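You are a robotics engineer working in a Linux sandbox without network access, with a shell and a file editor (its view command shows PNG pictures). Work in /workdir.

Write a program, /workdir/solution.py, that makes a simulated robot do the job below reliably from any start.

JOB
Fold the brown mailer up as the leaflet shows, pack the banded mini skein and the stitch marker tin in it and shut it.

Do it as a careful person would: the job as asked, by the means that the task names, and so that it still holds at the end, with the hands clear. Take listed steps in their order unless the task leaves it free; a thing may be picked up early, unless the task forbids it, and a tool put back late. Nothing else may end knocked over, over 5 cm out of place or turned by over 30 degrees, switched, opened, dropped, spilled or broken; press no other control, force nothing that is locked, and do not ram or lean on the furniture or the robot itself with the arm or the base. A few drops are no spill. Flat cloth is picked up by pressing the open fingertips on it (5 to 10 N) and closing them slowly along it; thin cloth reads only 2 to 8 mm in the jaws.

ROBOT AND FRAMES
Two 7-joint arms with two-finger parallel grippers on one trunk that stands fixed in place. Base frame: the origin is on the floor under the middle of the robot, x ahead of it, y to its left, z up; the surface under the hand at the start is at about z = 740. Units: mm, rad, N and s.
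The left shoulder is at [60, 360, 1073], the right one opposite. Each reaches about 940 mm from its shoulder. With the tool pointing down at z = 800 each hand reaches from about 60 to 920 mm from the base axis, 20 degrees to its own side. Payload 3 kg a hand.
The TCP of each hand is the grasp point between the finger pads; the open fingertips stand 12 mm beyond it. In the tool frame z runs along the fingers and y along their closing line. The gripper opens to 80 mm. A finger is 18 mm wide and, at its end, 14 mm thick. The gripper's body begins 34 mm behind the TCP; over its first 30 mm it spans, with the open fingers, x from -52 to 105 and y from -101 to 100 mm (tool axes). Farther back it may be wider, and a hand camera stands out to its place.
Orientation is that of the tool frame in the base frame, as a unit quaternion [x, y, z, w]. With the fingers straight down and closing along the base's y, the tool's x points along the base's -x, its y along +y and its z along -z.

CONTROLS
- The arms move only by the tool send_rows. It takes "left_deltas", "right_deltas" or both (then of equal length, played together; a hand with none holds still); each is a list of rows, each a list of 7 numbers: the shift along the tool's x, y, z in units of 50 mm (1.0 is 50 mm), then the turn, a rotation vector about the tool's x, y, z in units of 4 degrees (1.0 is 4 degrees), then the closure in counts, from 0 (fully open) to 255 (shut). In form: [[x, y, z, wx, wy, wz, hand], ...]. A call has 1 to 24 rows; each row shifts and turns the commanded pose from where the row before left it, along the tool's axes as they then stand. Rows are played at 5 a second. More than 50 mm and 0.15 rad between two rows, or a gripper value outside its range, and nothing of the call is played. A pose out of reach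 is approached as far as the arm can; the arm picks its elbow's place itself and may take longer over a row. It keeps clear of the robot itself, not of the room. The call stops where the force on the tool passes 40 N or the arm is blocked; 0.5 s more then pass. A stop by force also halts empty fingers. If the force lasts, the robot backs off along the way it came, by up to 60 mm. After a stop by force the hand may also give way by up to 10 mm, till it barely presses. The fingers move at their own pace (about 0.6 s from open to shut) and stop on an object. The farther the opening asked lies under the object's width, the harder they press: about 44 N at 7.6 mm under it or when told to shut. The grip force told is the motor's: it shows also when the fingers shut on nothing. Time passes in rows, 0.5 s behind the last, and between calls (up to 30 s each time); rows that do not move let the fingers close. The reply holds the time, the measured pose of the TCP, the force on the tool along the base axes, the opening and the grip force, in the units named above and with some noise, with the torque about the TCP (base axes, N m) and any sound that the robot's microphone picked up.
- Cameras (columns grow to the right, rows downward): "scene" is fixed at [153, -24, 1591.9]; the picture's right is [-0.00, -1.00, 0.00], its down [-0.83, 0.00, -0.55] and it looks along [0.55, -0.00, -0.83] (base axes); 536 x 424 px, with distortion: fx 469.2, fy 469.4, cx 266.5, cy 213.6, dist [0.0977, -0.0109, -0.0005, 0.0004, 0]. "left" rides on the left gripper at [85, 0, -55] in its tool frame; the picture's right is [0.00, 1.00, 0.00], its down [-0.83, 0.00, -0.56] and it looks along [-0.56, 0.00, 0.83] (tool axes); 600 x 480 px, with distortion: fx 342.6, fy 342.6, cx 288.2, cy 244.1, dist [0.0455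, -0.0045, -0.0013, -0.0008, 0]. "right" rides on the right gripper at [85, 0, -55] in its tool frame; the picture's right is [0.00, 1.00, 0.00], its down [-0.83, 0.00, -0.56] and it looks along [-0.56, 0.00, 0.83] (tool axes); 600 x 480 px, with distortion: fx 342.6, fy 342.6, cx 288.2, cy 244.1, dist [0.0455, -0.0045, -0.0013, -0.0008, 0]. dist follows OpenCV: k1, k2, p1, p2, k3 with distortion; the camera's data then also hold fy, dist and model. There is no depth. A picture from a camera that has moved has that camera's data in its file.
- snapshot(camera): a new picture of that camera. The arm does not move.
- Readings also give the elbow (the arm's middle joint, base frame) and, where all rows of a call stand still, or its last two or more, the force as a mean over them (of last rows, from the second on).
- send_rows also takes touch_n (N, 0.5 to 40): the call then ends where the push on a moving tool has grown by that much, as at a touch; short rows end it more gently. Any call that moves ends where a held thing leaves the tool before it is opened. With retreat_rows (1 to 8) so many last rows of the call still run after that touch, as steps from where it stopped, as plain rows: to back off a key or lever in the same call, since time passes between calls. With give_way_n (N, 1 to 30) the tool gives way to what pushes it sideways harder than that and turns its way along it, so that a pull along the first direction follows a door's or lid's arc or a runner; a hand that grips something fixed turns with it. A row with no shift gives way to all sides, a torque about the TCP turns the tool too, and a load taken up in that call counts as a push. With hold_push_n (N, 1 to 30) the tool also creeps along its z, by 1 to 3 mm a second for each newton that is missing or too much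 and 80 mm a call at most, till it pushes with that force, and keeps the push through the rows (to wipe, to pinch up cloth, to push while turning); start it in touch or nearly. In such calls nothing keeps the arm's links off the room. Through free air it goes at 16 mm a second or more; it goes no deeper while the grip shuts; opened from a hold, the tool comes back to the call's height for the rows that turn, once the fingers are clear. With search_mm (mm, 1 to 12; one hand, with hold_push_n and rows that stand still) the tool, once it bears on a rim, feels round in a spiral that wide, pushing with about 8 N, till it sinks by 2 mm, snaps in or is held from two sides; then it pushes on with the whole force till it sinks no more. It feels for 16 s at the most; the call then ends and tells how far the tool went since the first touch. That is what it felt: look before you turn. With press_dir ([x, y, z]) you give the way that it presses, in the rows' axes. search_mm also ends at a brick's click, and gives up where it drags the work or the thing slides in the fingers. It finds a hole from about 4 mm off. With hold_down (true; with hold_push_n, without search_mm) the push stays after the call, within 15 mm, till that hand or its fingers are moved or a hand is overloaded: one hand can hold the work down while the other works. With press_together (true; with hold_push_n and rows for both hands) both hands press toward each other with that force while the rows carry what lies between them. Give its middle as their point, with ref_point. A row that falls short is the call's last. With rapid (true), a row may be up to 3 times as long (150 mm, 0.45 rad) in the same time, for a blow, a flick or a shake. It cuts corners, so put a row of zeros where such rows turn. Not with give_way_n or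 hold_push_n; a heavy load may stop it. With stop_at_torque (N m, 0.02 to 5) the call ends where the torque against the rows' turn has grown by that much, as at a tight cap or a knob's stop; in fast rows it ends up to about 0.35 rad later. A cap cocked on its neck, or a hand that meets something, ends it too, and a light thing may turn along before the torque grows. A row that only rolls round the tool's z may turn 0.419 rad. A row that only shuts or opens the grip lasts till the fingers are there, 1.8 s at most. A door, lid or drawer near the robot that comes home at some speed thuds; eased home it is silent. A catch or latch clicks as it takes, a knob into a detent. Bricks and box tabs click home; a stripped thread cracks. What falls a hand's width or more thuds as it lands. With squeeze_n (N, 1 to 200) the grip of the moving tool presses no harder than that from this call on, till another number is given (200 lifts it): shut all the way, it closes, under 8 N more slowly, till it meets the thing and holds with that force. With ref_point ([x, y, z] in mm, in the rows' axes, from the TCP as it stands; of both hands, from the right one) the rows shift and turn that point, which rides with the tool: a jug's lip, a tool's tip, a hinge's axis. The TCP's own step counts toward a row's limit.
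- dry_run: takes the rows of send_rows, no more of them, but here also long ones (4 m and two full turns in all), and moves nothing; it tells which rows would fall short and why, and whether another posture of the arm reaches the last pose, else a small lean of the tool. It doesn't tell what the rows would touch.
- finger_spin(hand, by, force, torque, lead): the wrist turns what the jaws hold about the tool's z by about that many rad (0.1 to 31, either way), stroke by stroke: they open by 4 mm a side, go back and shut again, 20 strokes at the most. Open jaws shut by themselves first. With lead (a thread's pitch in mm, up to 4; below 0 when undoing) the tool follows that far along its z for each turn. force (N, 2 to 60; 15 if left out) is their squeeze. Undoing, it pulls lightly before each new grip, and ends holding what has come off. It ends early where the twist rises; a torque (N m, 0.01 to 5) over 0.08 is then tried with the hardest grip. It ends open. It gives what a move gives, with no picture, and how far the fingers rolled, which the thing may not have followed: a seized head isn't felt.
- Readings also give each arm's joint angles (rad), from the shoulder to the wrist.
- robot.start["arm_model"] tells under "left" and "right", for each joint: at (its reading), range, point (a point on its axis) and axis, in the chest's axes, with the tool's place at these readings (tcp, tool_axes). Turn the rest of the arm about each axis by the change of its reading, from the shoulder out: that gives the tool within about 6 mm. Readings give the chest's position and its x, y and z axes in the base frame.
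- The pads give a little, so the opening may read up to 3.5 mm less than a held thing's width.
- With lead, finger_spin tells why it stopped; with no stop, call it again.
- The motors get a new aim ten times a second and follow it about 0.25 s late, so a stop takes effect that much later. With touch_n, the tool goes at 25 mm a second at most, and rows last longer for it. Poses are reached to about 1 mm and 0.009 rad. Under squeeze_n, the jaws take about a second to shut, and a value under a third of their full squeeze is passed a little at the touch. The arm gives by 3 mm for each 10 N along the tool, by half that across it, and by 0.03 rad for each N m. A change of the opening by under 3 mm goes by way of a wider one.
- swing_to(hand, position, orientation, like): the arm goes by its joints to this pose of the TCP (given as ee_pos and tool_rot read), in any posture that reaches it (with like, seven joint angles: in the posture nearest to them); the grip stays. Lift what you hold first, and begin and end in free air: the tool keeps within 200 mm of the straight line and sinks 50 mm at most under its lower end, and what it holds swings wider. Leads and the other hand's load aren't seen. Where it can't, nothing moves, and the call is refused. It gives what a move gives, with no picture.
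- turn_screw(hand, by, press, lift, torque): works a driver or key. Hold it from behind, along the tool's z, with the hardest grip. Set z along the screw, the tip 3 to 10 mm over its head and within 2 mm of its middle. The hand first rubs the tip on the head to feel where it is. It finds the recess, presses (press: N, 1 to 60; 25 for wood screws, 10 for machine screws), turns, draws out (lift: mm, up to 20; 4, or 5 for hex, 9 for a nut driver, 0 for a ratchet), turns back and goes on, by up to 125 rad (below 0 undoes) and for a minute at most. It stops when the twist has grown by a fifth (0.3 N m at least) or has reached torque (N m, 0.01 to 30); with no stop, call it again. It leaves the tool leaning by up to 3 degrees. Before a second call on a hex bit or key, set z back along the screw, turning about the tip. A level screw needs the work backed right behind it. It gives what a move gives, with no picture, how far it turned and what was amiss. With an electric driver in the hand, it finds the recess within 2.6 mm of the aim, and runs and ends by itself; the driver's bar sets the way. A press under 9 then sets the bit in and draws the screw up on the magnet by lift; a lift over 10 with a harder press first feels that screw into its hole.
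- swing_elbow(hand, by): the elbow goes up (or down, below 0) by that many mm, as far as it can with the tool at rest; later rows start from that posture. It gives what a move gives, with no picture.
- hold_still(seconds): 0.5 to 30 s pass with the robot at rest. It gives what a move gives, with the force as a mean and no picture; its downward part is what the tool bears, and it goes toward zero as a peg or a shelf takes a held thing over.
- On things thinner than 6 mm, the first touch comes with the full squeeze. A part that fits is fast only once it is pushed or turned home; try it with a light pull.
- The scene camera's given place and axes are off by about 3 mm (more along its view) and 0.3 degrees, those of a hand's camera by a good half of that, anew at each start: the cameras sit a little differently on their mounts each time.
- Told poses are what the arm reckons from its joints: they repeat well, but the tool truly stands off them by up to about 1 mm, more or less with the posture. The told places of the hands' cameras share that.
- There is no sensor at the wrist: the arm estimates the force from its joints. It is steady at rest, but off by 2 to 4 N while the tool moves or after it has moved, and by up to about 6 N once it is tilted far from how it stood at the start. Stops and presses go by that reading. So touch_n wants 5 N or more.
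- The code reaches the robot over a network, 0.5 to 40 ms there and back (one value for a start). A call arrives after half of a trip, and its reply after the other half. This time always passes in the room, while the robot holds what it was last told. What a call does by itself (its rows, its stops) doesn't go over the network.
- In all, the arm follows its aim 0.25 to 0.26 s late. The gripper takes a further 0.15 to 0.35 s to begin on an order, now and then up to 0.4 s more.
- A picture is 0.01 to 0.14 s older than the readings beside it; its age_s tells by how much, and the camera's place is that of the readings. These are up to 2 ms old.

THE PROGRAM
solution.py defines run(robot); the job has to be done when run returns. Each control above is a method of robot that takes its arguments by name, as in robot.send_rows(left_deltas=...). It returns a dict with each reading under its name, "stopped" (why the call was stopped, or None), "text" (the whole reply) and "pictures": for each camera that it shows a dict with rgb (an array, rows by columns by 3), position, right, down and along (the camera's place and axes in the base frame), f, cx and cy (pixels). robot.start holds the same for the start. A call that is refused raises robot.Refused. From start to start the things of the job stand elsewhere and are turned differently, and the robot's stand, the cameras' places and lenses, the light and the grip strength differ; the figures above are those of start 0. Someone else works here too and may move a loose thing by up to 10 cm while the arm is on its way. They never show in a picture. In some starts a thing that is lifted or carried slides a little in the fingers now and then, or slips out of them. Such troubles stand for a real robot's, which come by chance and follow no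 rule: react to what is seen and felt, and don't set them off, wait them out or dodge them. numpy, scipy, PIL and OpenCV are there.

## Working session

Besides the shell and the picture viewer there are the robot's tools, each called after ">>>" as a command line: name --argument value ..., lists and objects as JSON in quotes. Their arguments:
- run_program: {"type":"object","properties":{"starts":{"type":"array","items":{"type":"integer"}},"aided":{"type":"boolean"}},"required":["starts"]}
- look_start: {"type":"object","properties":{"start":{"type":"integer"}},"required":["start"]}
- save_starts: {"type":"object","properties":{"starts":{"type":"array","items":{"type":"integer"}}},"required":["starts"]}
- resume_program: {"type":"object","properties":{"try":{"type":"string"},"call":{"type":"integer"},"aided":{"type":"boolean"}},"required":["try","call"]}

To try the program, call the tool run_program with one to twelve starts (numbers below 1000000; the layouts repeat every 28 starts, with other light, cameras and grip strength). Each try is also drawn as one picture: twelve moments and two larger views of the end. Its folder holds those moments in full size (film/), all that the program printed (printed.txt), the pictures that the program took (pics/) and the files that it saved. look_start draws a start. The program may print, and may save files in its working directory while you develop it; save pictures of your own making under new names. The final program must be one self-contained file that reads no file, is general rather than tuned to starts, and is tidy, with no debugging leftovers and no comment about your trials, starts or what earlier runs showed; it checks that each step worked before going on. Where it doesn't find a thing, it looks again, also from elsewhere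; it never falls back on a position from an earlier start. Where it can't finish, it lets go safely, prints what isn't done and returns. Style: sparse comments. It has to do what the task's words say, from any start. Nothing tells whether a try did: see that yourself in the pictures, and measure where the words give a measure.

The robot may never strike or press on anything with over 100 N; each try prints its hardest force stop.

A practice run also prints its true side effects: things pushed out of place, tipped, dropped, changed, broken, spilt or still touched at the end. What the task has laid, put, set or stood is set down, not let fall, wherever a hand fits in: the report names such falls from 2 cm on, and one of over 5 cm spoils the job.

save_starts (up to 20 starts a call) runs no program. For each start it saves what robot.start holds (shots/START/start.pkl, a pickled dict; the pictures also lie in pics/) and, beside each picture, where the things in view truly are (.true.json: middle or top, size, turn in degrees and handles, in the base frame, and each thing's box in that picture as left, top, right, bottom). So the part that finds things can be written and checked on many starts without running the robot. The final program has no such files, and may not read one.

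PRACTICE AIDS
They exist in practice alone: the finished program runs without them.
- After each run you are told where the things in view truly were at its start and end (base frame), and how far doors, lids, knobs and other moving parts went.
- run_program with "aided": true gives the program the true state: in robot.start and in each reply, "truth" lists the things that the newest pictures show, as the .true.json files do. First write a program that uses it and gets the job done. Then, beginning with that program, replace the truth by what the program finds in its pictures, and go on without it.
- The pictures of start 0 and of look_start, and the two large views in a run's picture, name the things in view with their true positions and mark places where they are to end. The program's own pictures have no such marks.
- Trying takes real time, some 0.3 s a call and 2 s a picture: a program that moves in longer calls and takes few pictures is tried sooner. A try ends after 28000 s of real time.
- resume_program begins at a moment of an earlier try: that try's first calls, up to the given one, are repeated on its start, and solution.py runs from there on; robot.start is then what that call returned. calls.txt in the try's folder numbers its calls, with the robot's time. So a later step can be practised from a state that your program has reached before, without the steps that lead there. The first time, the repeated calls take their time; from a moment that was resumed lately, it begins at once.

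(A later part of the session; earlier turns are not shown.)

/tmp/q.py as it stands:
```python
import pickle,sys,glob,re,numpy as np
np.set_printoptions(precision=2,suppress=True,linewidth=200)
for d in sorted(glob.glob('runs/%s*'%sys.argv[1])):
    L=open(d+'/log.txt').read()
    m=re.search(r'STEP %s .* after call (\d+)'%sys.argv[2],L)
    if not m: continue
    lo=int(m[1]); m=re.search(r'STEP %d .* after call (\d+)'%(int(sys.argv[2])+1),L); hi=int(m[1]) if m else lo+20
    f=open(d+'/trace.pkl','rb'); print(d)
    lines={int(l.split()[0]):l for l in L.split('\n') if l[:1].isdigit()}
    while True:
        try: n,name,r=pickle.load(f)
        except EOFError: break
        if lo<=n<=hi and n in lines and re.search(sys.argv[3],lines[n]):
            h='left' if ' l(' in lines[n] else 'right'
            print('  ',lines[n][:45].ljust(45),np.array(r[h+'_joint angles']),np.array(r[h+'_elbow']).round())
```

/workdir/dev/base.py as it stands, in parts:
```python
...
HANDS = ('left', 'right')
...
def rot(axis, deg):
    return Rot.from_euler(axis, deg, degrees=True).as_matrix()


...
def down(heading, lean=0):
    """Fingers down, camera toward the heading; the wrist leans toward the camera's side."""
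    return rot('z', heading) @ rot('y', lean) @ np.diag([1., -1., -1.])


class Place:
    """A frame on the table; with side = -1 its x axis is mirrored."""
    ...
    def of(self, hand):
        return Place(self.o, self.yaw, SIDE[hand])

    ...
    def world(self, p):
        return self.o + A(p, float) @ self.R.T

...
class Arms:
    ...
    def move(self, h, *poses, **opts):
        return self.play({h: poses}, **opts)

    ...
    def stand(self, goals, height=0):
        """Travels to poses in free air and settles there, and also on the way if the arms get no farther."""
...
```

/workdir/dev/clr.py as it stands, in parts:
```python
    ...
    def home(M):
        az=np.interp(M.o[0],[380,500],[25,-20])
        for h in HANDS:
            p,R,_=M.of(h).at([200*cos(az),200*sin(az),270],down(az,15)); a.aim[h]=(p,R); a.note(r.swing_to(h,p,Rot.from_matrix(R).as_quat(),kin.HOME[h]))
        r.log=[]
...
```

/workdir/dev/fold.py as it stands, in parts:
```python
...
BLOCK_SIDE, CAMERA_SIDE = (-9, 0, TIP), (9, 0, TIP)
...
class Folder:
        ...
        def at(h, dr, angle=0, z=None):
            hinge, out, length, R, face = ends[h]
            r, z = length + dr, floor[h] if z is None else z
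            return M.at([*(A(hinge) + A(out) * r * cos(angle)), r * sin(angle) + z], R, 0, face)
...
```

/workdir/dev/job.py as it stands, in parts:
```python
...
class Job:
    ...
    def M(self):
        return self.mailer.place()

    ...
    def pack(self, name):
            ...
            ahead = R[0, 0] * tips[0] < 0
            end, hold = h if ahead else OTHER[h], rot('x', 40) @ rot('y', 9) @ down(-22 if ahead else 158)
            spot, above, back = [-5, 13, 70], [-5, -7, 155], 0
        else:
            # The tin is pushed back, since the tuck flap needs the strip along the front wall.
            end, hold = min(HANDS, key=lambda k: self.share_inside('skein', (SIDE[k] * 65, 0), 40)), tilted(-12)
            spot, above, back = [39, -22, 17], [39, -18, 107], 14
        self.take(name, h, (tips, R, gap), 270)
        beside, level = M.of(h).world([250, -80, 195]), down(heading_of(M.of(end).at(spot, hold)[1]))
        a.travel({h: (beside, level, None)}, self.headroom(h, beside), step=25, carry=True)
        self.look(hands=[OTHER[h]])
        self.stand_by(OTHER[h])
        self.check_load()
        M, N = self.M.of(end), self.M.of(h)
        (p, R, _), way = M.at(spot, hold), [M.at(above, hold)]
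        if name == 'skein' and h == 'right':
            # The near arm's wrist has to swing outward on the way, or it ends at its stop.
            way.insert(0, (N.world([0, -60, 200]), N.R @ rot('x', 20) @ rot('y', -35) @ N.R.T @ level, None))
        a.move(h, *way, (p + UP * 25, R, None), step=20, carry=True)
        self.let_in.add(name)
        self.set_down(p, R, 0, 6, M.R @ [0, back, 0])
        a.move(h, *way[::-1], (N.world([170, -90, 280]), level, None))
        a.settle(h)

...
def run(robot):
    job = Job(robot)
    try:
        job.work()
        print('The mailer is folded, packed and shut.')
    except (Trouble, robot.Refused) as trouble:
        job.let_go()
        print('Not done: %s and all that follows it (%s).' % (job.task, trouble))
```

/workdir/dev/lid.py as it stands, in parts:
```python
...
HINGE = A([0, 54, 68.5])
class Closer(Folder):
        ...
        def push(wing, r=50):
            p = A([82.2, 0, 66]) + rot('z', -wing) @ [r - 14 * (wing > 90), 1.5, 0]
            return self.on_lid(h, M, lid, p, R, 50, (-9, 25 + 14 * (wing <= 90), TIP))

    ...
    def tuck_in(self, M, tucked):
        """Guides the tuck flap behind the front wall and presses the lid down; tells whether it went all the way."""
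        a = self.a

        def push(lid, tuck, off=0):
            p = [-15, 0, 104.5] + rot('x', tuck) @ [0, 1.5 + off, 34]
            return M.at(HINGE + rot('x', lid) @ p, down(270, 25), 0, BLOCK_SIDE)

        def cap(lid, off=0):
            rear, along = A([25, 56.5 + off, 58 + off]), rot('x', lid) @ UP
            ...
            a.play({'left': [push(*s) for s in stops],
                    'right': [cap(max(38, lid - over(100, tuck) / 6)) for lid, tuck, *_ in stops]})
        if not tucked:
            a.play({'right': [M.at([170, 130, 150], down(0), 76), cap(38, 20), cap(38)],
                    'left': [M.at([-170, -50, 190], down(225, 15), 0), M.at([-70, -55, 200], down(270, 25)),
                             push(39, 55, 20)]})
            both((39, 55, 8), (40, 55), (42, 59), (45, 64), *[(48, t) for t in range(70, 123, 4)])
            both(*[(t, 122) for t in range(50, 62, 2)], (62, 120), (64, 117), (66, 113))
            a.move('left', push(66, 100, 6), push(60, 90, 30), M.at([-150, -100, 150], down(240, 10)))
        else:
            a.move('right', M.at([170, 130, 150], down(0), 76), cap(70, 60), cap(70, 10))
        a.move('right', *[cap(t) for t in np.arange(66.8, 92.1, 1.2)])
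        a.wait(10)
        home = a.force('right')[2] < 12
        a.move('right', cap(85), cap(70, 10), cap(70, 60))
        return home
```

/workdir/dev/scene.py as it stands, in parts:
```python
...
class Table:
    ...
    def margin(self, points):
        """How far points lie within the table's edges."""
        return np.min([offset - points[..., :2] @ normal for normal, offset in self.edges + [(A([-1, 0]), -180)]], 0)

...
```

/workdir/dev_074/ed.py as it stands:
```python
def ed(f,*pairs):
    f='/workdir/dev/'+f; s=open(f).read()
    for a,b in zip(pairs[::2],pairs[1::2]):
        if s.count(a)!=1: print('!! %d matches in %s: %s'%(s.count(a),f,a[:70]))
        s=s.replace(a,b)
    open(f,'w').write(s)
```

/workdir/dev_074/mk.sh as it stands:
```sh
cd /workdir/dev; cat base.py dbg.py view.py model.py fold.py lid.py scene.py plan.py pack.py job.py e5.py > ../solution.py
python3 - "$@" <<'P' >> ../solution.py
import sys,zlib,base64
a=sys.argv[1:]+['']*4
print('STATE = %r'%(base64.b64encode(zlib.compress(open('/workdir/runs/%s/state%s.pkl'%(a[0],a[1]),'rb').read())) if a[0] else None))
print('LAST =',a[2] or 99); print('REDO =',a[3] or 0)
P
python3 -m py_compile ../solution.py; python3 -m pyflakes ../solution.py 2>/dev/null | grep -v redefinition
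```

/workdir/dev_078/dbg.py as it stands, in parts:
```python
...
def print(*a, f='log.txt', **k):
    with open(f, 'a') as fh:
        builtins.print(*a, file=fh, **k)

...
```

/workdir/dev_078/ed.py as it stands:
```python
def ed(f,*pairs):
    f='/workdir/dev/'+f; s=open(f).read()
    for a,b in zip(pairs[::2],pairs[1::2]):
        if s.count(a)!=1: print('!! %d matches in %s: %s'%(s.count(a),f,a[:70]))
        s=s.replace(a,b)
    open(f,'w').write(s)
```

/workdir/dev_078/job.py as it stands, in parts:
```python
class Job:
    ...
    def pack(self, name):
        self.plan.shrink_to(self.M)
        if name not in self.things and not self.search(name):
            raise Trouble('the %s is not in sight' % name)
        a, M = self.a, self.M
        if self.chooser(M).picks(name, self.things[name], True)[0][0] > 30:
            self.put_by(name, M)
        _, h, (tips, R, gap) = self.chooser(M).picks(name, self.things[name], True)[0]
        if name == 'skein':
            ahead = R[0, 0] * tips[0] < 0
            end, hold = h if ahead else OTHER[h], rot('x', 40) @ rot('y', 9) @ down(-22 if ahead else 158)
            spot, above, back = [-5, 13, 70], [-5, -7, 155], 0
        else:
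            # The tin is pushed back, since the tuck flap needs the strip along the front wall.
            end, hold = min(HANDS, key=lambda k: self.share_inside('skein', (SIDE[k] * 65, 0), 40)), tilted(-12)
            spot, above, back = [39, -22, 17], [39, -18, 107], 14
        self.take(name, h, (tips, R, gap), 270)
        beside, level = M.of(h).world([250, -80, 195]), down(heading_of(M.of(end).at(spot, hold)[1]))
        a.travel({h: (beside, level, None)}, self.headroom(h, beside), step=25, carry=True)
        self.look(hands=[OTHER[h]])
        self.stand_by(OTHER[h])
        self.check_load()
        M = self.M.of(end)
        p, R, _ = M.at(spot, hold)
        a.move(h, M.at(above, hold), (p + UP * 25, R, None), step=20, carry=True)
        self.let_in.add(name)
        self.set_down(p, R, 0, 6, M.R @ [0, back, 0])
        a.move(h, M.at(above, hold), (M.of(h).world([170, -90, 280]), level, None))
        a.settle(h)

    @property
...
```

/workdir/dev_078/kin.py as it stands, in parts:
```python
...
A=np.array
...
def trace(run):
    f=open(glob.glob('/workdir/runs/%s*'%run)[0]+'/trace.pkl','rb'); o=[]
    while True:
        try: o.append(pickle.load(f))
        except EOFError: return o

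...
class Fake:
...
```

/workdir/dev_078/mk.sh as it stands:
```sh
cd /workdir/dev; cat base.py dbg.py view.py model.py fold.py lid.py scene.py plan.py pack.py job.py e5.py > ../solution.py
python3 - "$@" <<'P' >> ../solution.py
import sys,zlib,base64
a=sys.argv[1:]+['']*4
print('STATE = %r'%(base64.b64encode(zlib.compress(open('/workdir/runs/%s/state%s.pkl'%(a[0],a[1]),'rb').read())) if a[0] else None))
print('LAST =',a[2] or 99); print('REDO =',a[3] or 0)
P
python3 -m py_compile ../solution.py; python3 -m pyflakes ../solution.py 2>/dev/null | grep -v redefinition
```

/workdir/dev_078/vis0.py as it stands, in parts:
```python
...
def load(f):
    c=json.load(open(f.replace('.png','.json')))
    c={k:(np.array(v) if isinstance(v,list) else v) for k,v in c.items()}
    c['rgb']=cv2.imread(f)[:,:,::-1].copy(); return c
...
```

```bash
cd /workdir/dev; python3 - <<'E'
from ed import ed
ed('lid.py','''            a.move('left', push(66, 100, 6), push(60, 90, 30), M.at([-150, -100, 150], down(240, 10)))
''','''            square = [M.at([10, y, 58], down(270, 25), 0, BLOCK_SIDE) for y in (-76, -66, -60, -57, -55, -55, -55, -76)]
            a.move('left', push(66, 100, 6), push(66, 90, 20), *square, M.at([-150, -100, 150], down(240, 10)))
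''','''Guides the tuck flap behind the front wall and presses the lid down; tells whether it went all the way.''','''Guides the tuck flap behind the front wall, squares that wall and presses the lid down; tells if it is home.''')
E
python3 - <<'E'
exec(open('/workdir/dev/env.py').read())
for lid,tuck,off in ((66,113,0),(66,100,6),(66,90,20),(60,90,30)):
    print(HINGE + rot('x', lid) @ ([-15, 0, 104.5] + rot('x', tuck) @ [0, 1.5 + off, 34]))
E
sh mk.sh 080_start558758 11
```

```text
[-15.  -43.6  77. ]
[-15.  -57.   79.8]
[-15.  -74.9  88.7]
[-15.  -80.8 107.1]
```

>>> resume_program --try "080_start558758" --call 346 --aided true

```text
start 558758: the program ran to its end; ended at 744 s after 17 calls; force stops 0; side effects: none; picture: runs/085_start558758/film.png
truly, at the start (base frame, mm): brown mailer middle [407.0, -76.0, 741.0], turned -114.0 degrees; banded mini skein middle [643.0, 253.0, 752.0], turned -144.0 degrees; brown mailer inside top [411.0, -77.0, 743.0], turned -114.0 degrees; stitch marker tin middle [433.0, -323.0, 749.0], turned -76.0 degrees; brown mailer right lid wing middle [521.0, -244.0, 741.0], turned to 0.0 degrees (shut 90.0, open 0.0); brown mailer tuck flap middle [640.0, -181.0, 741.0], turned to -0.0 degrees (shut 90.0, open 0.0); brown mailer lid middle [565.0, -147.0, 741.0], turned to -0.0 degrees (shut 90.0, open 0.0); brown mailer right back ear middle [439.0, -215.0, 741.0], turned to 0.0 degrees (shut 90.0, open 0.0); brown mailer left inner wall middle [489.0, 107.0, 741.0], turned to 0.0 degrees (shut 90.0, open 0.0); brown mailer left wall top middle [474.0, 74.0, 741.0], turned to 0.0 degrees (shut 90.0, open 0.0); brown mailer left outer wall middle [459.0, 40.0, 741.0], turned to -0.0 degrees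 (shut 90.0, open 0.0); brown mailer back wall middle [487.0, -112.0, 741.0], turned to -0.0 degrees (shut 90.0, open 0.0); brown mailer left back ear middle [532.0, -7.0, 741.0], turned to 0.0 degrees (shut 90.0, open 0.0); brown mailer right wall top middle [340.0, -225.0, 741.0], turned to 0.0 degrees (shut 90.0, open 0.0); brown mailer right inner wall middle [325.0, -258.0, 741.0], turned to 0.0 degrees (shut 90.0, open 0.0); brown mailer left front ear middle [375.0, 63.0, 741.0], turned to -0.0 degrees (shut 90.0, open 0.0)
truly, at the end (base frame, mm): brown mailer right wall top middle [483.0, -243.0, 809.0], turned to 88.4 degrees (shut 90.0, open 0.0); brown mailer left wall top middle [512.0, -65.0, 809.0], turned to 89.4 degrees (shut 90.0, open 0.0); brown mailer right front ear middle [451.0, -238.0, 775.0], turned to 89.5 degrees (shut 90.0, open 0.0); brown mailer right lid wing middle [487.0, -236.0, 782.0], turned to 89.1 degrees (shut 90.0, open 0.0); brown mailer left front ear middle [480.0, -60.0, 775.0], turned to 89.5 degrees (shut 90.0, open 0.0); brown mailer right outer wall middle [482.0, -247.0, 775.0], turned to 89.6 degrees (shut 90.0, open 0.0); brown mailer right inner wall middle [483.0, -239.0, 776.0], turned to 91.0 degrees (shut 90.0, open 0.0); brown mailer left lid wing middle [514.0, -75.0, 782.0], turned to 92.9 degrees (shut 90.0, open 0.0); brown mailer left outer wall middle [512.0, -62.0, 775.0], turned to 89.6 degrees (shut 90.0, open 0.0); brown mailer left inner wall middle [511.0, -69.0, 776.0], turned to 90.0 degrees (shut 90.0, open 0.0); brown mailer lid middle [500.0, -155.0, 807.0], turned to 92.6 degrees (shut 90.0, open 0.0); brown mailer tuck flap middle [448.0, -146.0, 776.0], turned to 86.7 degrees (shut 90.0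, open 0.0); brown mailer front wall middle [442.0, -145.0, 775.0], turned to 86.8 degrees (shut 90.0, open 0.0); brown mailer back wall middle [551.0, -163.0, 775.0], turned to 89.0 degrees (shut 90.0, open 0.0); mailer leaflet middle [852.0, 14.0, 873.0], turned -88.0 degrees
truly, parts that move: brown mailer right lid wing turns from 90 (shut) to 0 (open) degrees: 0 at the start, 0 to 89.1 on the way, 89.1 at the end; brown mailer tuck flap turns from 90 (shut) to 0 (open) degrees: -0 at the start, -0 to 116.2 on the way, 86.7 at the end; brown mailer lid turns from 90 (shut) to 0 (open) degrees: -0 at the start, -0 to 92.6 on the way, 92.6 at the end; brown mailer right back ear turns from 90 (shut) to 0 (open) degrees: 0 at the start, 0 to 89.5 on the way, 89.5 at the end; brown mailer left inner wall turns from 90 (shut) to 0 (open) degrees: 0 at the start, 0 to 90 on the way, 90 at the end; brown mailer left wall top turns from 90 (shut) to 0 (open) degrees: 0 at the start, 0 to 89.5 on the way, 89.4 at the end; brown mailer left outer wall turns from 90 (shut) to 0 (open) degrees: -0 at the start, -0 to 89.6 on the way, 89.6 at the end; brown mailer back wall turns from 90 (shut) to 0 (open) degrees: -0 at the start, -0 to 89 on the way, 89 at the end
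The mailer is folded, packed and shut.
```

```bash
cd /workdir; grep -v DRIFT runs/085_start558758/log.txt | sed -n '/STEP 11/,$p' | cut -c1-200; python3 - <<'E'
from PIL import Image
import glob
fs=sorted(glob.glob('/workdir/runs/085_start558758/pics/*.png'))[-2:]
im=Image.new('RGB',(1200,480))
for i,f in enumerate(fs): im.paste(Image.open(f),(600*i,0))
im.save('/tmp/m.png')
E
```

```text
STEP 11 shutting the lid after call 5
6 712s tuck_in l(-15 -54 164.7)w0.0 r(24 37 90.0)w76.1 F=86 B=88 lid=41 rbe=90  
7 716s tuck_in l(-16 -40 101.8)w0.0 r(23 32 86.8)w76.1 lid=50 tuck=116  
8 718s tuck_in l(-15 -53 73.5)w0.0 r(21 26 79.0)w76.1 lid=68 tuck=107 |M 501 -154 742 y-99 t0|S 513 -150 755 y999 t99|T 476 -193 752 y-128 t0 
9 722s tuck_in l(-147 -106 150.1)w0.0 tuck=101  
10 727s tuck_in r(21 25 63.7)w76.0 lid=92 tuck=87 |M 497 -154 741 y-99 t0|S 509 -150 755 y999 t99|T 472 -194 752 y-128 t0 
12 739s tuck_in r(19 88 135.7)w76.0 lbe=90  
13 742s stand l(-188 -72 269.8)w79.7 r(188 -56 269.5)w80.0  
LOOK  1.2 0.2 -0.3 front 92(87)
The mailer is folded, packed and shut.
```

View /tmp/m.png

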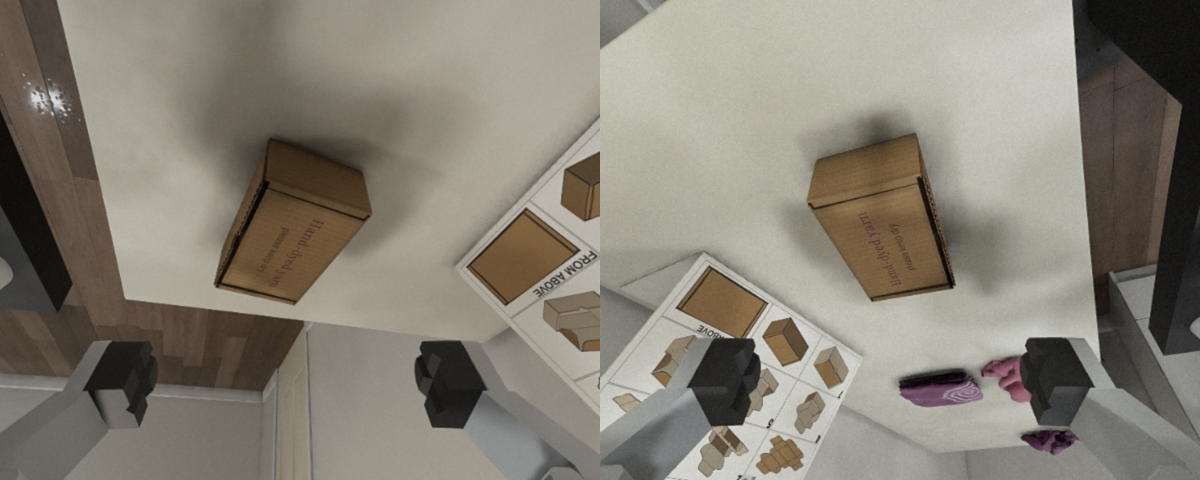

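```bash
cd /workdir/dev; cat > t5.py <<'E'
from env import *
import kin
for x,y in ((480,-50),(480,-130),(500,-150),(500,-250),(530,-50),(530,-150)):
    M=Place([x,y,740],-98); F=kin.Fake(); a=Arms(F)
    a.stand({h:M.of(h).at([188,-68,270],down(-20,15),80) for h in HANDS}); F.log=[]
    Closer(a).tuck_in(M,False)
    d=A([r['d'] for r in F.log]); only=A(['right' not in r for r in F.log])
    print(x,y,'both %.0f'%d[~only].min(),'left only',d[only].round())
E
python3 t5.py; sed -i 's/M.at(\[10, y, 58\], down(270, 25), 0, BLOCK_SIDE) for y in (-76, -66, -60, -57, -55, -55, -55, -76)/M.at([20, y, 56], down(270, 25), 0, BLOCK_SIDE) for y in (-76, -64, -58, -55, -54, -54, -54, -76)/' lid.py; python3 t5.py
```

```text
480 -50 both 18 left only [ 27.  40.  42.  33.  29.  26.  25.  25.  25.  42.  45.  61.  85. 109. 138.]
480 -130 both 18 left only [ 27.  40.  42.  33.  29.  26.  25.  25.  25.  42.  45.  61.  85. 109. 138.]
500 -150 both 18 left only [ 27.  40.  42.  33.  29.  26.  25.  25.  25.  42.  45.  61.  85. 109. 138.]
500 -250 both 18 left only [ 27.  40.  42.  33.  29.  26.  25.  25.  25.  42.  45.  61.  85. 109. 138.]
530 -50 both 18 left only [ 27.  40.  42.  33.  29.  26.  25.  25.  25.  42.  45.  61.  85. 109. 138.]
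530 -150 both 18 left only [ 27.  40.  42.  33.  29.  26.  25.  25.  25.  42.  45.  61.  85. 109. 138.]
480 -50 both 18 left only [ 27.  40.  37.  42.  32.  27.  24.  24.  24.  24.  42.  41.  57.  82. 108. 138.]
480 -130 both 18 left only [ 27.  40.  37.  42.  32.  27.  24.  24.  24.  24.  42.  41.  57.  82. 108. 138.]
500 -150 both 18 left only [ 27.  40.  37.  42.  32.  27.  24.  24.  24.  24.  42.  41.  57.  82. 108. 138.]
500 -250 both 18 left only [ 27.  40.  37.  42.  32.  27.  24.  24.  24.  24.  42.  41.  57.  81. 108. 138.]
530 -50 both 18 left only [ 27.  40.  37.  42.  32.  27.  24.  24.  24.  24.  42.  41.  57.  82. 108. 138.]
530 -150 both 18 left only [ 27.  40.  37.  42.  32.  27.  24.  24.  24.  24.  42.  41.  57.  82. 108. 138.]
```

```bash
cd /workdir; grep -v DRIFT runs/080_start332342/log.txt | sed -n '/STEP 0/,/STEP 2/p' | cut -c1-230 | head -60; python3 /tmp/q.py 080_start332342 0 'buckle' | head -30
```

```text
STEP 0 lifting the front and back after call 59
60 104s start_walls l(557 331 121.0)w0.0 r(271 -20 120.9)w0.0  
61 107s buckle l(643 249 4.9)w0.0 r(228 96 4.9)w0.0  
62 110s feel_table r(228 96 0.3)w0.0  touch
63 111s feel_table r(228 96 1.6)w0.0  
64 114s feel_table l(643 249 0.7)w0.0  touch
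65 115s feel_table l(643 249 1.9)w0.0  
66 118s buckle l(634 246 2.2)F(8 3 -1)w0.0 r(236 100 0.5)F(-6 -4 2)w0.0  
67 121s buckle r(241 102 32.5)F(-17 -6 1)w0.0  right hand out of reach, approached as far as the arm can: row 9 (row 9: the arm would meet the other arm; short by 5.0 mm and 0.0
Hitch: out of reach: row 9 (row 9: the arm would meet the other arm; short by 5.0 mm and 0.0 rad)
68 122s let_go r(247 104 33.7)w24.0  
69 123s let_go l(632 245 1.0)w24.0  
70 124s let_go r(247 104 33.7)w24.0  right hand out of reach, approached as far as the arm can: row 1 (row 1: the arm would meet the other arm; short by 14.0 mm and 0.
71 128s let_go l(634 245 275.5)w24.0  
73 132s let_go r(248 104 169.8)w24.0  right hand out of reach, approached as far as the arm can: row 10 (row 10: the arm would meet the other arm; short by 7.0 mm and 0
74 136s stand l(367 369 272.9)w79.7 r(492 28 270.3)w80.0  
LOOK  x 345 y -167 yaw -110 front -1 tuck 3
80 144s start_walls l(553 327 119.6)w0.0 r(265 -23 119.9)w0.0  
81 147s buckle l(637 246 4.2)w0.0 r(223 93 3.9)w0.0  
82 150s feel_table r(222 94 0.3)w0.0  touch
83 151s feel_table r(222 94 1.2)w0.0  
84 155s feel_table l(637 246 0.0)w0.0  touch
85 156s feel_table l(637 246 1.4)w0.0  
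86 159s buckle l(629 244 1.7)F(8 4 -0)w0.0 r(230 98 0.8)F(-7 -4 2)w0.0  
87 163s buckle r(222 94 6.3)w0.0  
88 166s buckle l(630 245 2.1)F(6 6 0)w0.0 r(235 99 6.9)F(-10 -5 2)w0.0  
89 170s buckle l(637 246 6.7)w0.0  
90 172s buckle l(640 247 45.0)w0.0 r(221 94 44.9)w0.0  
91 176s stand l(361 365 270.3)w79.4 r(487 27 270.0)w80.0  
LOOK  x 347 y -170 yaw -110 front 20 tuck 21
STEP 1 folding the front and back after call 96
97 186s fold_front l(385 202 68.0)w79.4 r(226 98 11.4)w0.0  
98 187s fold_front l(355 195 60.4)w79.4 r(227 97 5.0)w0.0  
99 188s press l(355 195 11.9)w79.4  
100 190s press l(355 196 7.4)w79.4  touch
101 192s press l(355 196 7.1)F(-2 1 13)w79.4  
102 194s fold_front r(246 105 7.4)w0.0  
103 198s fold_front r(333 137 35.6)F(-1 2 7)w0.0  
104 201s fold_front r(340 140 25.9)F(-2 -1 18)w0.0  
105 202s let_go l(354 196 27.8)w79.4  
106 206s pull_back l(591 249 10.5)w69.4  
107 208s scoop l(539 229 45.5)F(3 4 3)w69.8  
108 211s scoop l(563 238 44.8)w16.6  
109 213s scoop l(564 238 44.9)w2.6  
110 215s pull_back l(517 221 163.6)w2.6  
111 218s pull_back l(377 169 214.6)w2.9  
113 223s pull_back l(471 206 199.7)F(1 4 6)w2.6  
114 225s pull_back l(471 206 199.9)w49.9  
115 226s pull_back l(471 205 238.5)w49.9  
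116 230s fold_back l(497 197 25.1)w0.0  
117 232s fold_back l(416 167 53.0)w0.0  
118 234s fold_back l(381 154 36.5)F(5 -0 7)w0.0 r(321 132 44.1)w0.0  
119 236s fold_back l(378 153 32.3)F(4 3 14)w0.0 r(321 132 43.9)w0.0  
121 245s fold_back l(453 181 35.9)w0.0 r(266 111 43.1)w0.0  
122 247s fold_back l(447 420 70.2)w0.0 r(253 50 109.5)w0.0  
123 250s stand l(365 369 270.0)w79.7 r(489 28 270.0)w79.4  
LOOK  x 337 y -167 yaw -110 front 91 back 74 lid 1 tuck 15 left front ear -22 left back ear 1 right front ear -21 right back ear 0
STEP 2 folding the ears in after call 127
runs/080_start332342
   61 107s buckle l(643 249 4.9)w0.0 r(228 96 4. [-2.   -1.11  2.14  1.92  1.24  0.92 -0.17] [ 248.  113. 1175.]
   66 118s buckle l(634 246 2.2)F(8 3 -1)w0.0 r( [-1.97 -1.1   2.14  1.95  1.26  0.9  -0.17] [ 242.  109. 1177.]
   67 121s buckle r(241 102 32.5)F(-17 -6 1)w0.0 [ 0.76  0.46  0.38  2.37 -0.43  0.38  1.15] [ 192. -194. 1322.]
   81 147s buckle l(637 246 4.2)w0.0 r(223 93 3. [ 0.24  0.66 -0.04  2.03  0.05  0.45  0.5 ] [ 312.  302. 1273.]
   86 159s buckle l(629 244 1.7)F(8 4 -0)w0.0 r( [ 0.25  0.65 -0.04  2.06  0.06  0.43  0.52] [ 310.  300. 1275.]
   87 163s buckle r(222 94 6.3)w0.0              [ 0.66  0.55  0.46  2.36 -0.72  0.36  1.39] [ 219. -191. 1303.]
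   88 166s buckle l(630 245 2.1)F(6 6 0)w0.0 r(2 [ 0.25  0.65 -0.04  2.06  0.06  0.43  0.52] [ 310.  301. 1275.]
   89 170s buckle l(637 246 6.7)w0.0             [ 0.24  0.65 -0.04  2.03  0.06  0.46  0.51] [ 311.  302. 1274.]
   90 172s buckle l(640 247 45.0)w0.0 r(221 94 4 [ 0.24  0.57 -0.05  2.05  0.05  0.53  0.51] [ 293.  306. 1295.]
```

```bash
cd /workdir; cat > /tmp/el.py <<'E'
import pickle,sys,glob,re,numpy as np
for d in sorted(sum((glob.glob('runs/%s*'%p) for p in sys.argv[1:]),[])):
    L=open(d+'/log.txt').read()
    lines={int(l.split()[0]):l.split()[2] for l in L.split('\n') if l[:1].isdigit()}
    f=open(d+'/trace.pkl','rb'); on={'left':0,'right':0}; s=''
    while True:
        try: n,name,r=pickle.load(f)
        except EOFError: break
        for h in on:
            if h+'_elbow' not in r: continue
            q=r[h+'_joint angles']; bad=abs(q[2])>1.3
            if bad and not on[h]: s+=' %s:%d %s'%(h[0],n,lines.get(n,name))
            if on[h] and not bad: s+='..%d'%n
            on[h]=bad
    print(d[5:],int(d.split('start')[1])%28,s)
E
python3 /tmp/el.py 078 079 080
```

```text
078_start126056 0 
078_start236851 27 
078_start334073 5  l:91 let_go..97
078_start54698 14 
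078_start781797 9  l:125 fold_back..128
078_start794722 26 
078_start80672 4  l:287 pack..293
078_start86850 22 
079_start157928 8 
079_start233621 17 
079_start285532 16 
079_start617272 12  l:110 fold_back..112
079_start678058 10  l:302 pack..308
079_start745035 11 
079_start769362 6 
079_start786197 13 
080_start215100 4  r:114 stand..115 l:284 pack..290
080_start332342 10  l:60 start_walls..74 r:91 stand..93 l:297 pack..300 l:342 pack..345 l:386 pack..389 l:430 pack..433 l:473 pack..476 l:517 pack..520
080_start362102 6 
080_start558758 18 
080_start559545 21  l:266 pack..272
080_start61174 22 
```

```bash
cd /workdir; grep -l -E "left the tool|not in the fingers" runs/*/log.txt | while read f; do echo $f $(grep -E "Hitch" $f | grep -E "left the tool|not in the fingers" | cut -c1-100 | head -3); done; grep -n -E "take r|ASTRAY tin" runs/084_start558758/log.txt | cut -c1-100; ls runs/084_start558758/pics | tail -24 | tr '\n' ' '
```

```text
runs/035_start55/log.txt
runs/040_start55/log.txt
runs/057_start7/log.txt
runs/058_start0/log.txt Hitch: stopped in row 11 (right hand): the held thing left the tool; the commanded pose is now the m Hitch: the tin is not in the fingers
runs/058_start7/log.txt Hitch: the skein is not in the fingers
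runs/059_start3/log.txt
runs/060_start1/log.txt Hitch: the tin is not in the fingers
runs/060_start2/log.txt
runs/060_start4/log.txt
runs/061_start12/log.txt
runs/061_start5/log.txt
runs/062_start16/log.txt Hitch: the skein is not in the fingers
runs/062_start17/log.txt
runs/062_start18/log.txt
runs/062_start21/log.txt
runs/064_start18/log.txt
runs/065_start14/log.txt
runs/065_start23/log.txt Hitch: the tin is not in the fingers
runs/065_start25/log.txt
runs/065_start27/log.txt
runs/071_start7/log.txt Hitch: the skein is not in the fingers
runs/072_start7/log.txt Hitch: the skein is not in the fingers Hitch: the skein is not in the fingers Hitch: the skein is not in the fingers
runs/074_start703580/log.txt Hitch: the skein is not in the fingers
runs/074_start738883/log.txt
runs/078_start80672/log.txt Hitch: the tin is not in the fingers
runs/079_start157928/log.txt
runs/079_start233621/log.txt Hitch: stopped in row 10 (left hand): the held thing left the tool; the commanded pose is now the me
runs/079_start617272/log.txt Hitch: stopped in row 2 (right hand): the held thing left the tool; the commanded pose is now the me
runs/079_start678058/log.txt
runs/079_start786197/log.txt
runs/080_start215100/log.txt
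runs/080_start362102/log.txt Hitch: stopped in row 9 (right hand): the held thing left the tool; the commanded pose is now the me
runs/080_start61174/log.txt
runs/084_start558758/log.txt
100:116 542s take r(143 296 63.8)w80.0  
101:118 543s take r(144 298 39.3)w62.0  
102:119 545s take r(144 298 8.9)w62.0  
103:120 548s take r(144 298 9.0)w46.4  
104:ASTRAY tin 3
105:122 549s take r(144 298 24.3)w46.4 |T 776 -335 764 y-75 t0 
291_left.json 291_left.png 292_right.json 292_right.png 296_left.json 296_left.png 301_left.json 301_left.png 306_right.json 306_right.png 321_left.json 321_left.png 322_right.json 322_right.png 326_right.json 326_right.png 330_right.json 330_right.png 337_left.json 337_left.png 353_left.json 353_left.png 354_right.json 354_right.png 
```

```bash
cd /workdir; for r in 079_start233621 079_start617272 080_start362102 078_start80672 065_start23; do echo $r; grep -v DRIFT runs/$r/log.txt | grep -B4 -A1 -E "^Hitch.*(left the tool|not in the fingers)" | cut -c1-190;  grep -v DRIFT runs/$r/log.txt | sed -n '/^Hitch.*\(left the tool\|not in the fingers\)/,$p' | grep -E " take " | head -1; done
```

```text
079_start233621
288 566s take l(713 99 9.0)w46.1  
ASTRAY tin 0
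290 567s take l(713 99 24.0)w46.1  
291 570s pack l(668 101 164.8)w0.0  heard: thud stopped in row 10 (left hand): the held thing left the tool; the commanded pose is now the measured one
Hitch: stopped in row 10 (left hand): the held thing left the tool; the commanded pose is now the measured one
292 571s let_go l(670 100 164.5)w24.1  
315 603s take l(715 100 65.2)w79.5  
079_start617272
12 19s take r(432 -264 4.7)w62.1  
13 22s take r(432 -264 4.8)w46.4  
ASTRAY tin 3
15 24s take r(433 -264 20.4)w12.2  stopped in row 2 (right hand): the held thing left the tool; the commanded pose is now the measured one
Hitch: stopped in row 2 (right hand): the held thing left the tool; the commanded pose is now the measured one
16 25s let_go l(304 651 290.0)w80.0  
27 47s take r(434 -265 59.9)w80.0  
080_start362102
283 559s stand l(458 44 270.1)w79.8  
LOOK  x 500 y -151 yaw -98
286 564s stand l(433 426 290.0)w79.8  
288 567s pack r(434 -259 148.0)w22.6  heard: thud stopped in row 9 (right hand): the held thing left the tool; the commanded pose is now the measured one
Hitch: stopped in row 9 (right hand): the held thing left the tool; the commanded pose is now the measured one
289 568s let_go l(434 426 289.6)w79.8  
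311 601s take r(409 -303 64.4)w80.0  
078_start80672
305 587s take r(351 95 9.3)w62.5  
306 590s take r(351 95 9.3)w46.6  
ASTRAY tin 3
308 591s take r(351 95 24.1)w39.4 |T 646 -228 752 y150 t7 
Hitch: the tin is not in the fingers
309 592s let_go r(350 95 24.2)w63.6 |T 644 -226 749 y151 t0 
331 625s take r(349 95 64.3)w79.6  
065_start23
11 15s take r(322 -35 35.9)w61.9 |T 430 -247 749 y111 t0 
12 17s take r(322 -35 5.3)w61.9  
13 21s take r(322 -35 5.3)w0.0  
14 22s take r(322 -35 20.5)w0.0  
Hitch: the tin is not in the fingers
15 23s let_go l(-369 -34 289.8)w80.1  
26 42s take r(306 -120 60.6)w80.1  
```

```bash
cd /workdir; python3 - <<'E'
from PIL import Image
im=Image.new('RGB',(1200,480))
for i,f in enumerate(('326_right','353_left')): im.paste(Image.open('/workdir/runs/084_start558758/pics/%s.png'%f),(600*i,0))
im.save('/tmp/m.png')
E
cat dev/view.py; grep -n -i "t180\|t17[0-9]" runs/*/log.txt | grep "|T" | cut -c1-200 | head
```

```text
# Pictures

class Camera:
    """What is known of a hand camera: its colour cast, how tan the card looks in it, and how it sits on its mount."""

    def __init__(self):
        self.white, self.card, self.mount = np.ones(3), .14, np.zeros(6)


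class View:
    """One picture, freed of lens distortion and colour cast."""

    def __init__(self, shot, readings, camera, zoom=1):
        self.shot, self.camera = shot, camera
        lens = A([[shot['f'], 0, shot['cx']], [0, shot.get('fy', shot['f']), shot['cy']], [0, 0, 1]])
        self.K, raw = np.diag([zoom, zoom, 1.]) @ lens, cv2.GaussianBlur(np.float32(shot['rgb']), (0, 0), .6 / zoom)
        self.align()
        size = [int(n * zoom) for n in raw.shape[1::-1]]
        maps = cv2.initUndistortRectifyMap(lens, A(shot.get('dist', [0] * 5), float), None, self.K, size, cv2.CV_32FC1)
        rgb = cv2.remap(raw, *maps, cv2.INTER_LINEAR, borderMode=cv2.BORDER_REPLICATE)
        self.rgb = np.minimum(rgb * np.float32(max(camera.white) / camera.white), 255)
        clear = cv2.remap(np.ones(raw.shape[:2], np.uint8), *maps, cv2.INTER_NEAREST)
        for part in robot_parts(readings):
            part = part[(part - self.eye) @ self.P[2] > 8]
            if len(part) > 2:
                cv2.fillConvexPoly(clear, cv2.convexHull(self.pixel(part).astype(np.int32)), 0)
        self.clear = cv2.erode(clear, np.ones((5, 5), np.uint8), borderValue=0).astype(np.float32)
        self.tan = tan(self.rgb) * np.float32(.14 / camera.card)
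        self.card = (np.clip((self.tan - .095) / .03, -1, 1) * self.clear)[::2, ::2]

    def align(self):
        axes = A([self.shot[k] for k in ('right', 'down', 'along')], float)
        self.eye = self.shot['position'] + self.camera.mount[:3] @ axes
        self.P = self.K @ cv2.Rodrigues(self.camera.mount[3:])[0] @ axes

    def pixel(self, points):
        q = (points - self.eye) @ self.P.T
        return q[..., :2] / np.maximum(q[..., 2:], 5)

    def sample(self, image, points):
        return sample(image, self.pixel(points))


def sample(image, uv):
    uv = np.clip(uv, -9, 9999).astype(np.float32)
    return cv2.remap(image, uv[..., 0], uv[..., 1], cv2.INTER_LINEAR)


def robot_parts(readings):
    """Corner points of convex lumps that cover the fingers, hands and forearms."""
    for h in HANDS:
        p, R = A(readings[h + '_ee_pos']), Rot.from_quat(readings[h + '_tool_rot']).as_matrix()
        w = readings[h + '_width'] / 2
        finger = np.vstack([corners((-10, 10), (w - 1, w + 16), (14,)), corners((-12, 12), (w - 1, w + 28), (-36,))])
        for part in (finger, finger * [1, -1, 1], corners((-22, 22), (-104, 104), (-33, -120)),
                     corners((-54, 0), (-18, 18), (-42, -85)), corners((-50, 50), (-50, 50), (-110, -270))):
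            yield p + part @ R.T
        yield np.vstack([end + corners(*[(-55, 55)] * 3) for end in (A(readings[h + '_elbow']), p - 210 * R[:, 2])])


def tan(rgb):
    """Near 0.2 on the card, near 0 on the table."""
    r, g, b = np.moveaxis(rgb, -1, 0)
    return np.minimum(g - b, 2.5 * (r - g)) / (g + b + 8)


def purple(rgb):
    r, g, b = np.moveaxis(rgb, -1, 0)
    return (np.minimum(r, b) - g) / (np.minimum(r, b) + g + 8)


def teal(rgb):
    r, g, b = np.moveaxis(rgb, -1, 0)
    return (np.minimum(g, b) - r) / (np.minimum(g, b) + r + 8)


def colour_cast(pictures):
    """The commonest tint of the bright, nearly grey pixels."""
    rgb = np.concatenate([cv2.blur(np.asarray(p, np.float32), (5, 5))[::4, ::4].reshape(-1, 3) for p in pictures]) + 1
    rgb = rgb[(rgb.min(1) > .7 * rgb.max(1)) & (rgb.min(1) > 60)]
    rgb = rgb[rgb.max(1) <= max(250, np.percentile(rgb.max(1), 30))]
    tint = rgb[rgb.min(1) >= np.median(rgb.min(1))]
    return np.median(tint / tint[:, 1:2], 0)


def mosaic(views, points):
    """The colour at each point, from the nearest camera that sees it, and whether any does."""
    near = A([(v.sample(v.clear, points) > .99) / np.linalg.norm(points - v.eye, axis=-1) for v in views])
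    rgb = A([v.sample(v.rgb, points) for v in views])
    return np.take_along_axis(rgb, near.argmax(0)[None, ..., None], 0)[0], near.max(0) > 0
runs/069_start14/log.txt:76:101 0s pic |T 254 -250 12 y-155 t180 
```

View /tmp/m.png

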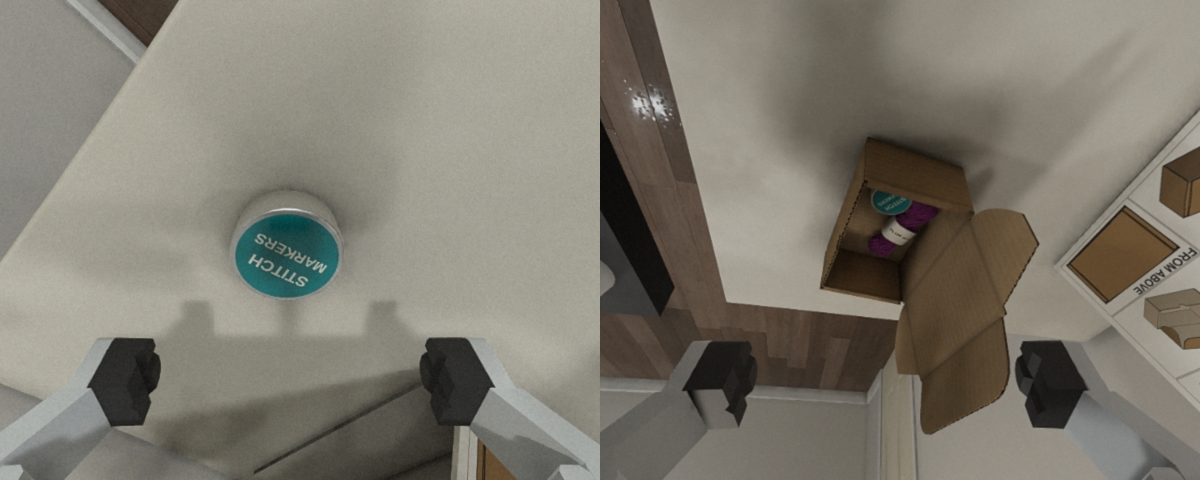

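```bash
cd /workdir/dev; cat > pk9.py <<'E'
from sv import *
for st in range(28):
    p,th=pickle.load(open('/tmp/planB%d.pkl'%st,'rb')); M=p.work; t=p.table
    print(st,' '.join('%s %s'%(h[0],np.int32([t.margin(M.of(h).world([x,y,0])) for x,y in ((0,-110),(150,-50),(250,-80),(265,0),(265,80),(200,0),(200,80))])) for h in HANDS))
E
python3 pk9.py
```

```text
0 l [113  70 -13  41 105  80 144] r [113  44 -53 -16  31  34  83]
1 l [ 72  30 -53   1  64  40 104] r [ 72  41 -56 -20  27  31  79]
2 l [138  97  14  69 133 108 172] r [138  66 -32   3  51  55 103]
3 l [ 12  92  76 158 237 148 228] r [12 50  7  4 -6 68 57]
4 l [112 193 168 165 177 229 241] r [112 149 104 181 260 191 270]
5 l [ 92  50 -34  20  84  59 123] r [ 92 115  17  54 102 105 154]
6 l [115 194 178 259 338 250 330] r [115 129  34   9  -1  73  63]
7 l [ 45   4 -79 -24  40  14  78] r [ 45 118  20  55 103 108 155]
8 l [108  91 -11 -15  -4  48  60] r [108 147 103 180 259 189 268]
9 l [ 64 144 128 210 289 201 280] r [ 64 103  21  -4 -15  60  48]
10 l [185  45 -57 -61 -50   2  14] r [185 229 185 263 342 272 351]
11 l [ 90  49 -34  21  85  59 124] r [ 90 111  13  48  96 100 148]
12 l [113 194 178 259 338 250 329] r [113 108  13 -12 -23  51  40]
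13 l [151 108  23  78 141 117 181] r [151  68 -28   8  56  59 108]
14 l [-11  68  52 134 213 125 204] r [-11  26 -16  -4 -15  59  48]
15 l [ 90  49 -34  20  85  59 123] r [ 90  62 -35   0  47  52  99]
16 l [ 95  52 -31  23  87  62 126] r [ 95  68 -29   6  54  58 106]
17 l [ 41   0 -84 -29  33   9  73] r [ 41 118  20  56 104 108 156]
18 l [112 192 176 258 337 249 328] r [112 129  34   8  -2  72  61]
19 l [ 96  53 -30  24  88  63 127] r [ 96  67 -29   6  54  58 106]
20 l [ 89  48 -35  20  84  59 123] r [ 89  62 -35   0  47  52  99]
21 l [111  90 -12 -17  -6  47  57] r [111 151 108 186 265 194 273]
22 l [ 61 141 126 207 286 198 277] r [ 61 100  16  -9 -20  54  43]
23 l [ 66 146 130 211 291 202 282] r [ 66 104  25   0 -11  63  52]
24 l [ 44   3 -80 -24  39  13  78] r [ 44 169  71 107 154 159 207]
25 l [ 74  30 -53   0  63  40 103] r [ 74  38 -59 -22  26  29  77]
26 l [112 192 176 258 337 249 328] r [112 124  29   3  -7  68  57]
27 l [ 92  49 -34  20  84  59 123] r [ 92 115  17  53 101 105 153]
```

```bash
cd /workdir; grep -H "^Hitch" runs/0[6-8]*/log.txt | grep -v "out of reach" | sed 's/runs.//; s/.log.txt:Hitch//' | cut -c1-110; grep -h -i -o "moved by someone[^;]*\|someone[^;]*" -r runs/*/printed.txt runs/*/calls.txt | sort | uniq -c | head
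```

```text
060_start1: the tin is not in the fingers
060_start4: the fingers met something beside the skein
060_start4: the fingers met something beside the skein
060_start4: the fingers met something beside the skein
060_start4: the fingers met something beside the skein
060_start5: stopped in row 3 (right hand): the force on the tool passed its limit at 40 N (the readings are fr
060_start5: stopped in row 2 (right hand): the force on the tool passed its limit at 40 N (the readings are fr
060_start5: the tabs did not click
060_start5: the tabs did not click
060_start5: the tabs did not click
061_start11: stopped in row 1 (right hand): the force on the tool passed its limit at 40 N (the readings are f
061_start11: the skein was moved
061_start5: stopped in row 5 (right hand): the force on the tool passed its limit at 40 N (the readings are fr
062_start16: the card is not between the fingers
062_start16: the skein is not in the fingers
062_start18: the tabs did not click
062_start18: stopped in row 5 (left hand): the force on the tool passed its limit at 44 N (the readings are fr
062_start18: stopped in row 5 (left hand): the force on the tool passed its limit at 50 N (the readings are fr
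062_start18: stopped in row 5 (left hand): the force on the tool passed its limit at 50 N (the readings are fr
062_start19: the skein is no longer there
062_start20: stopped in row 6 (left hand): the force on the tool passed its limit at 40 N (the readings are fr
062_start21: stopped in row 17 (left hand): the force on the tool passed its limit at 58 N (the readings are f
065_start21: the tin was moved
065_start23: the tin is not in the fingers
065_start25: the inner wall is wedged across the fingers
065_start25: the inner wall is wedged across the fingers
065_start25: the inner wall is wedged across the fingers
066_start25: the inner wall is wedged across the fingers
066_start25: the inner wall is wedged across the fingers
066_start25: stopped in row 3 (right hand): the force on the tool passed its limit at 45 N (the readings are f
066_start25: stopped in row 4 (right hand): the force on the tool passed its limit at 47 N (the readings are f
067_start25: the tabs did not click
067_start25: stopped in row 10 (left hand): the force on the tool passed its limit at 42 N (the readings are f
067_start25: stopped in row 3 (right hand): the force on the tool passed its limit at 42 N (the readings are f
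067_start25: stopped in row 10 (left hand): the force on the tool passed its limit at 59 N (the readings are f
069_start14: the mailer cannot be made out in the pictures
071_start24: the tin was moved
071_start25: the tin was moved
071_start7: the skein is not in the fingers
072_start7: the skein is not in the fingers
072_start7: the skein is not in the fingers
072_start7: the skein is not in the fingers
073_start7: the skein was moved
073_start7: the skein was moved
074_start126056: the card is not between the fingers
074_start126056: the card is not between the fingers
074_start126056: the card is not between the fingers
074_start126056: stopped in row 10 (right hand): the force on the tool passed its limit at 40 N (the readings 
074_start126056: the card is not between the fingers
074_start126056: stopped in row 9 (right hand): the force on the tool passed its limit at 40 N (the readings a
074_start236851: the card is not between the fingers
074_start236851: the card is not between the fingers
074_start236851: the card is not between the fingers
074_start236851: the card is not between the fingers
074_start236851: the card is not between the fingers
074_start236851: the card is not between the fingers
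074_start703580: the skein is not in the fingers
074_start738883: the tin was moved
077_start110967: the skein is not gripped where it should be
078_start334073: stopped in row 4 (right hand): the force on the tool passed its limit at 40 N (the readings a
078_start80672: the tin is not in the fingers
079_start233621: stopped in row 10 (left hand): the held thing left the tool; the commanded pose is now the me
079_start617272: stopped in row 2 (right hand): the held thing left the tool; the commanded pose is now the me
079_start678058: the blank did not follow the hands
079_start678058: stopped in row 16 (left hand): the arm was blocked; the commanded pose is now the measured on
079_start769362: stopped in row 7 (right hand): the force on the tool passed its limit at 40 N (the readings a
079_start769362: stopped in row 7 (right hand): the force on the tool passed its limit at 40 N (the readings a
079_start769362: the tabs did not click
079_start786197: the tin was moved
079_start786197: the tin is no longer there
080_start362102: stopped in row 9 (right hand): the held thing left the tool; the commanded pose is now the me
```

```bash
cd /workdir/dev; python3 - <<'E'
from ed import ed
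ed('job.py','M.of(h).world([250, -80, 195])','M.of(h).world([205, -20, 175])',
'''        (p, R, _), way = M.at(spot, hold), [M.at(above, hold)]
        if name == 'skein' and h == 'right':
            # The near arm's wrist has to swing outward on the way, or it ends at its stop.
            way.insert(0, (N.world([0, -60, 200]), N.R @ rot('x', 20) @ rot('y', -35) @ N.R.T @ level, None))
''','''        p, R, _ = M.at(spot, hold)
        way = [(N.world([140, -70, 195]), level, None)] if name == 'skein' else []
        if way and h == 'right':
            # The near arm's wrist has to swing outward on the way, or it ends at its stop.
            way.append((N.world([0, -60, 200]), N.R @ rot('x', 20) @ rot('y', -35) @ N.R.T @ level, None))
        way.append(M.at(above, hold))
''','except (Trouble, robot.Refused) as trouble:','except Exception as trouble:')
E
sh mk.sh
```

```text
(no output)
```

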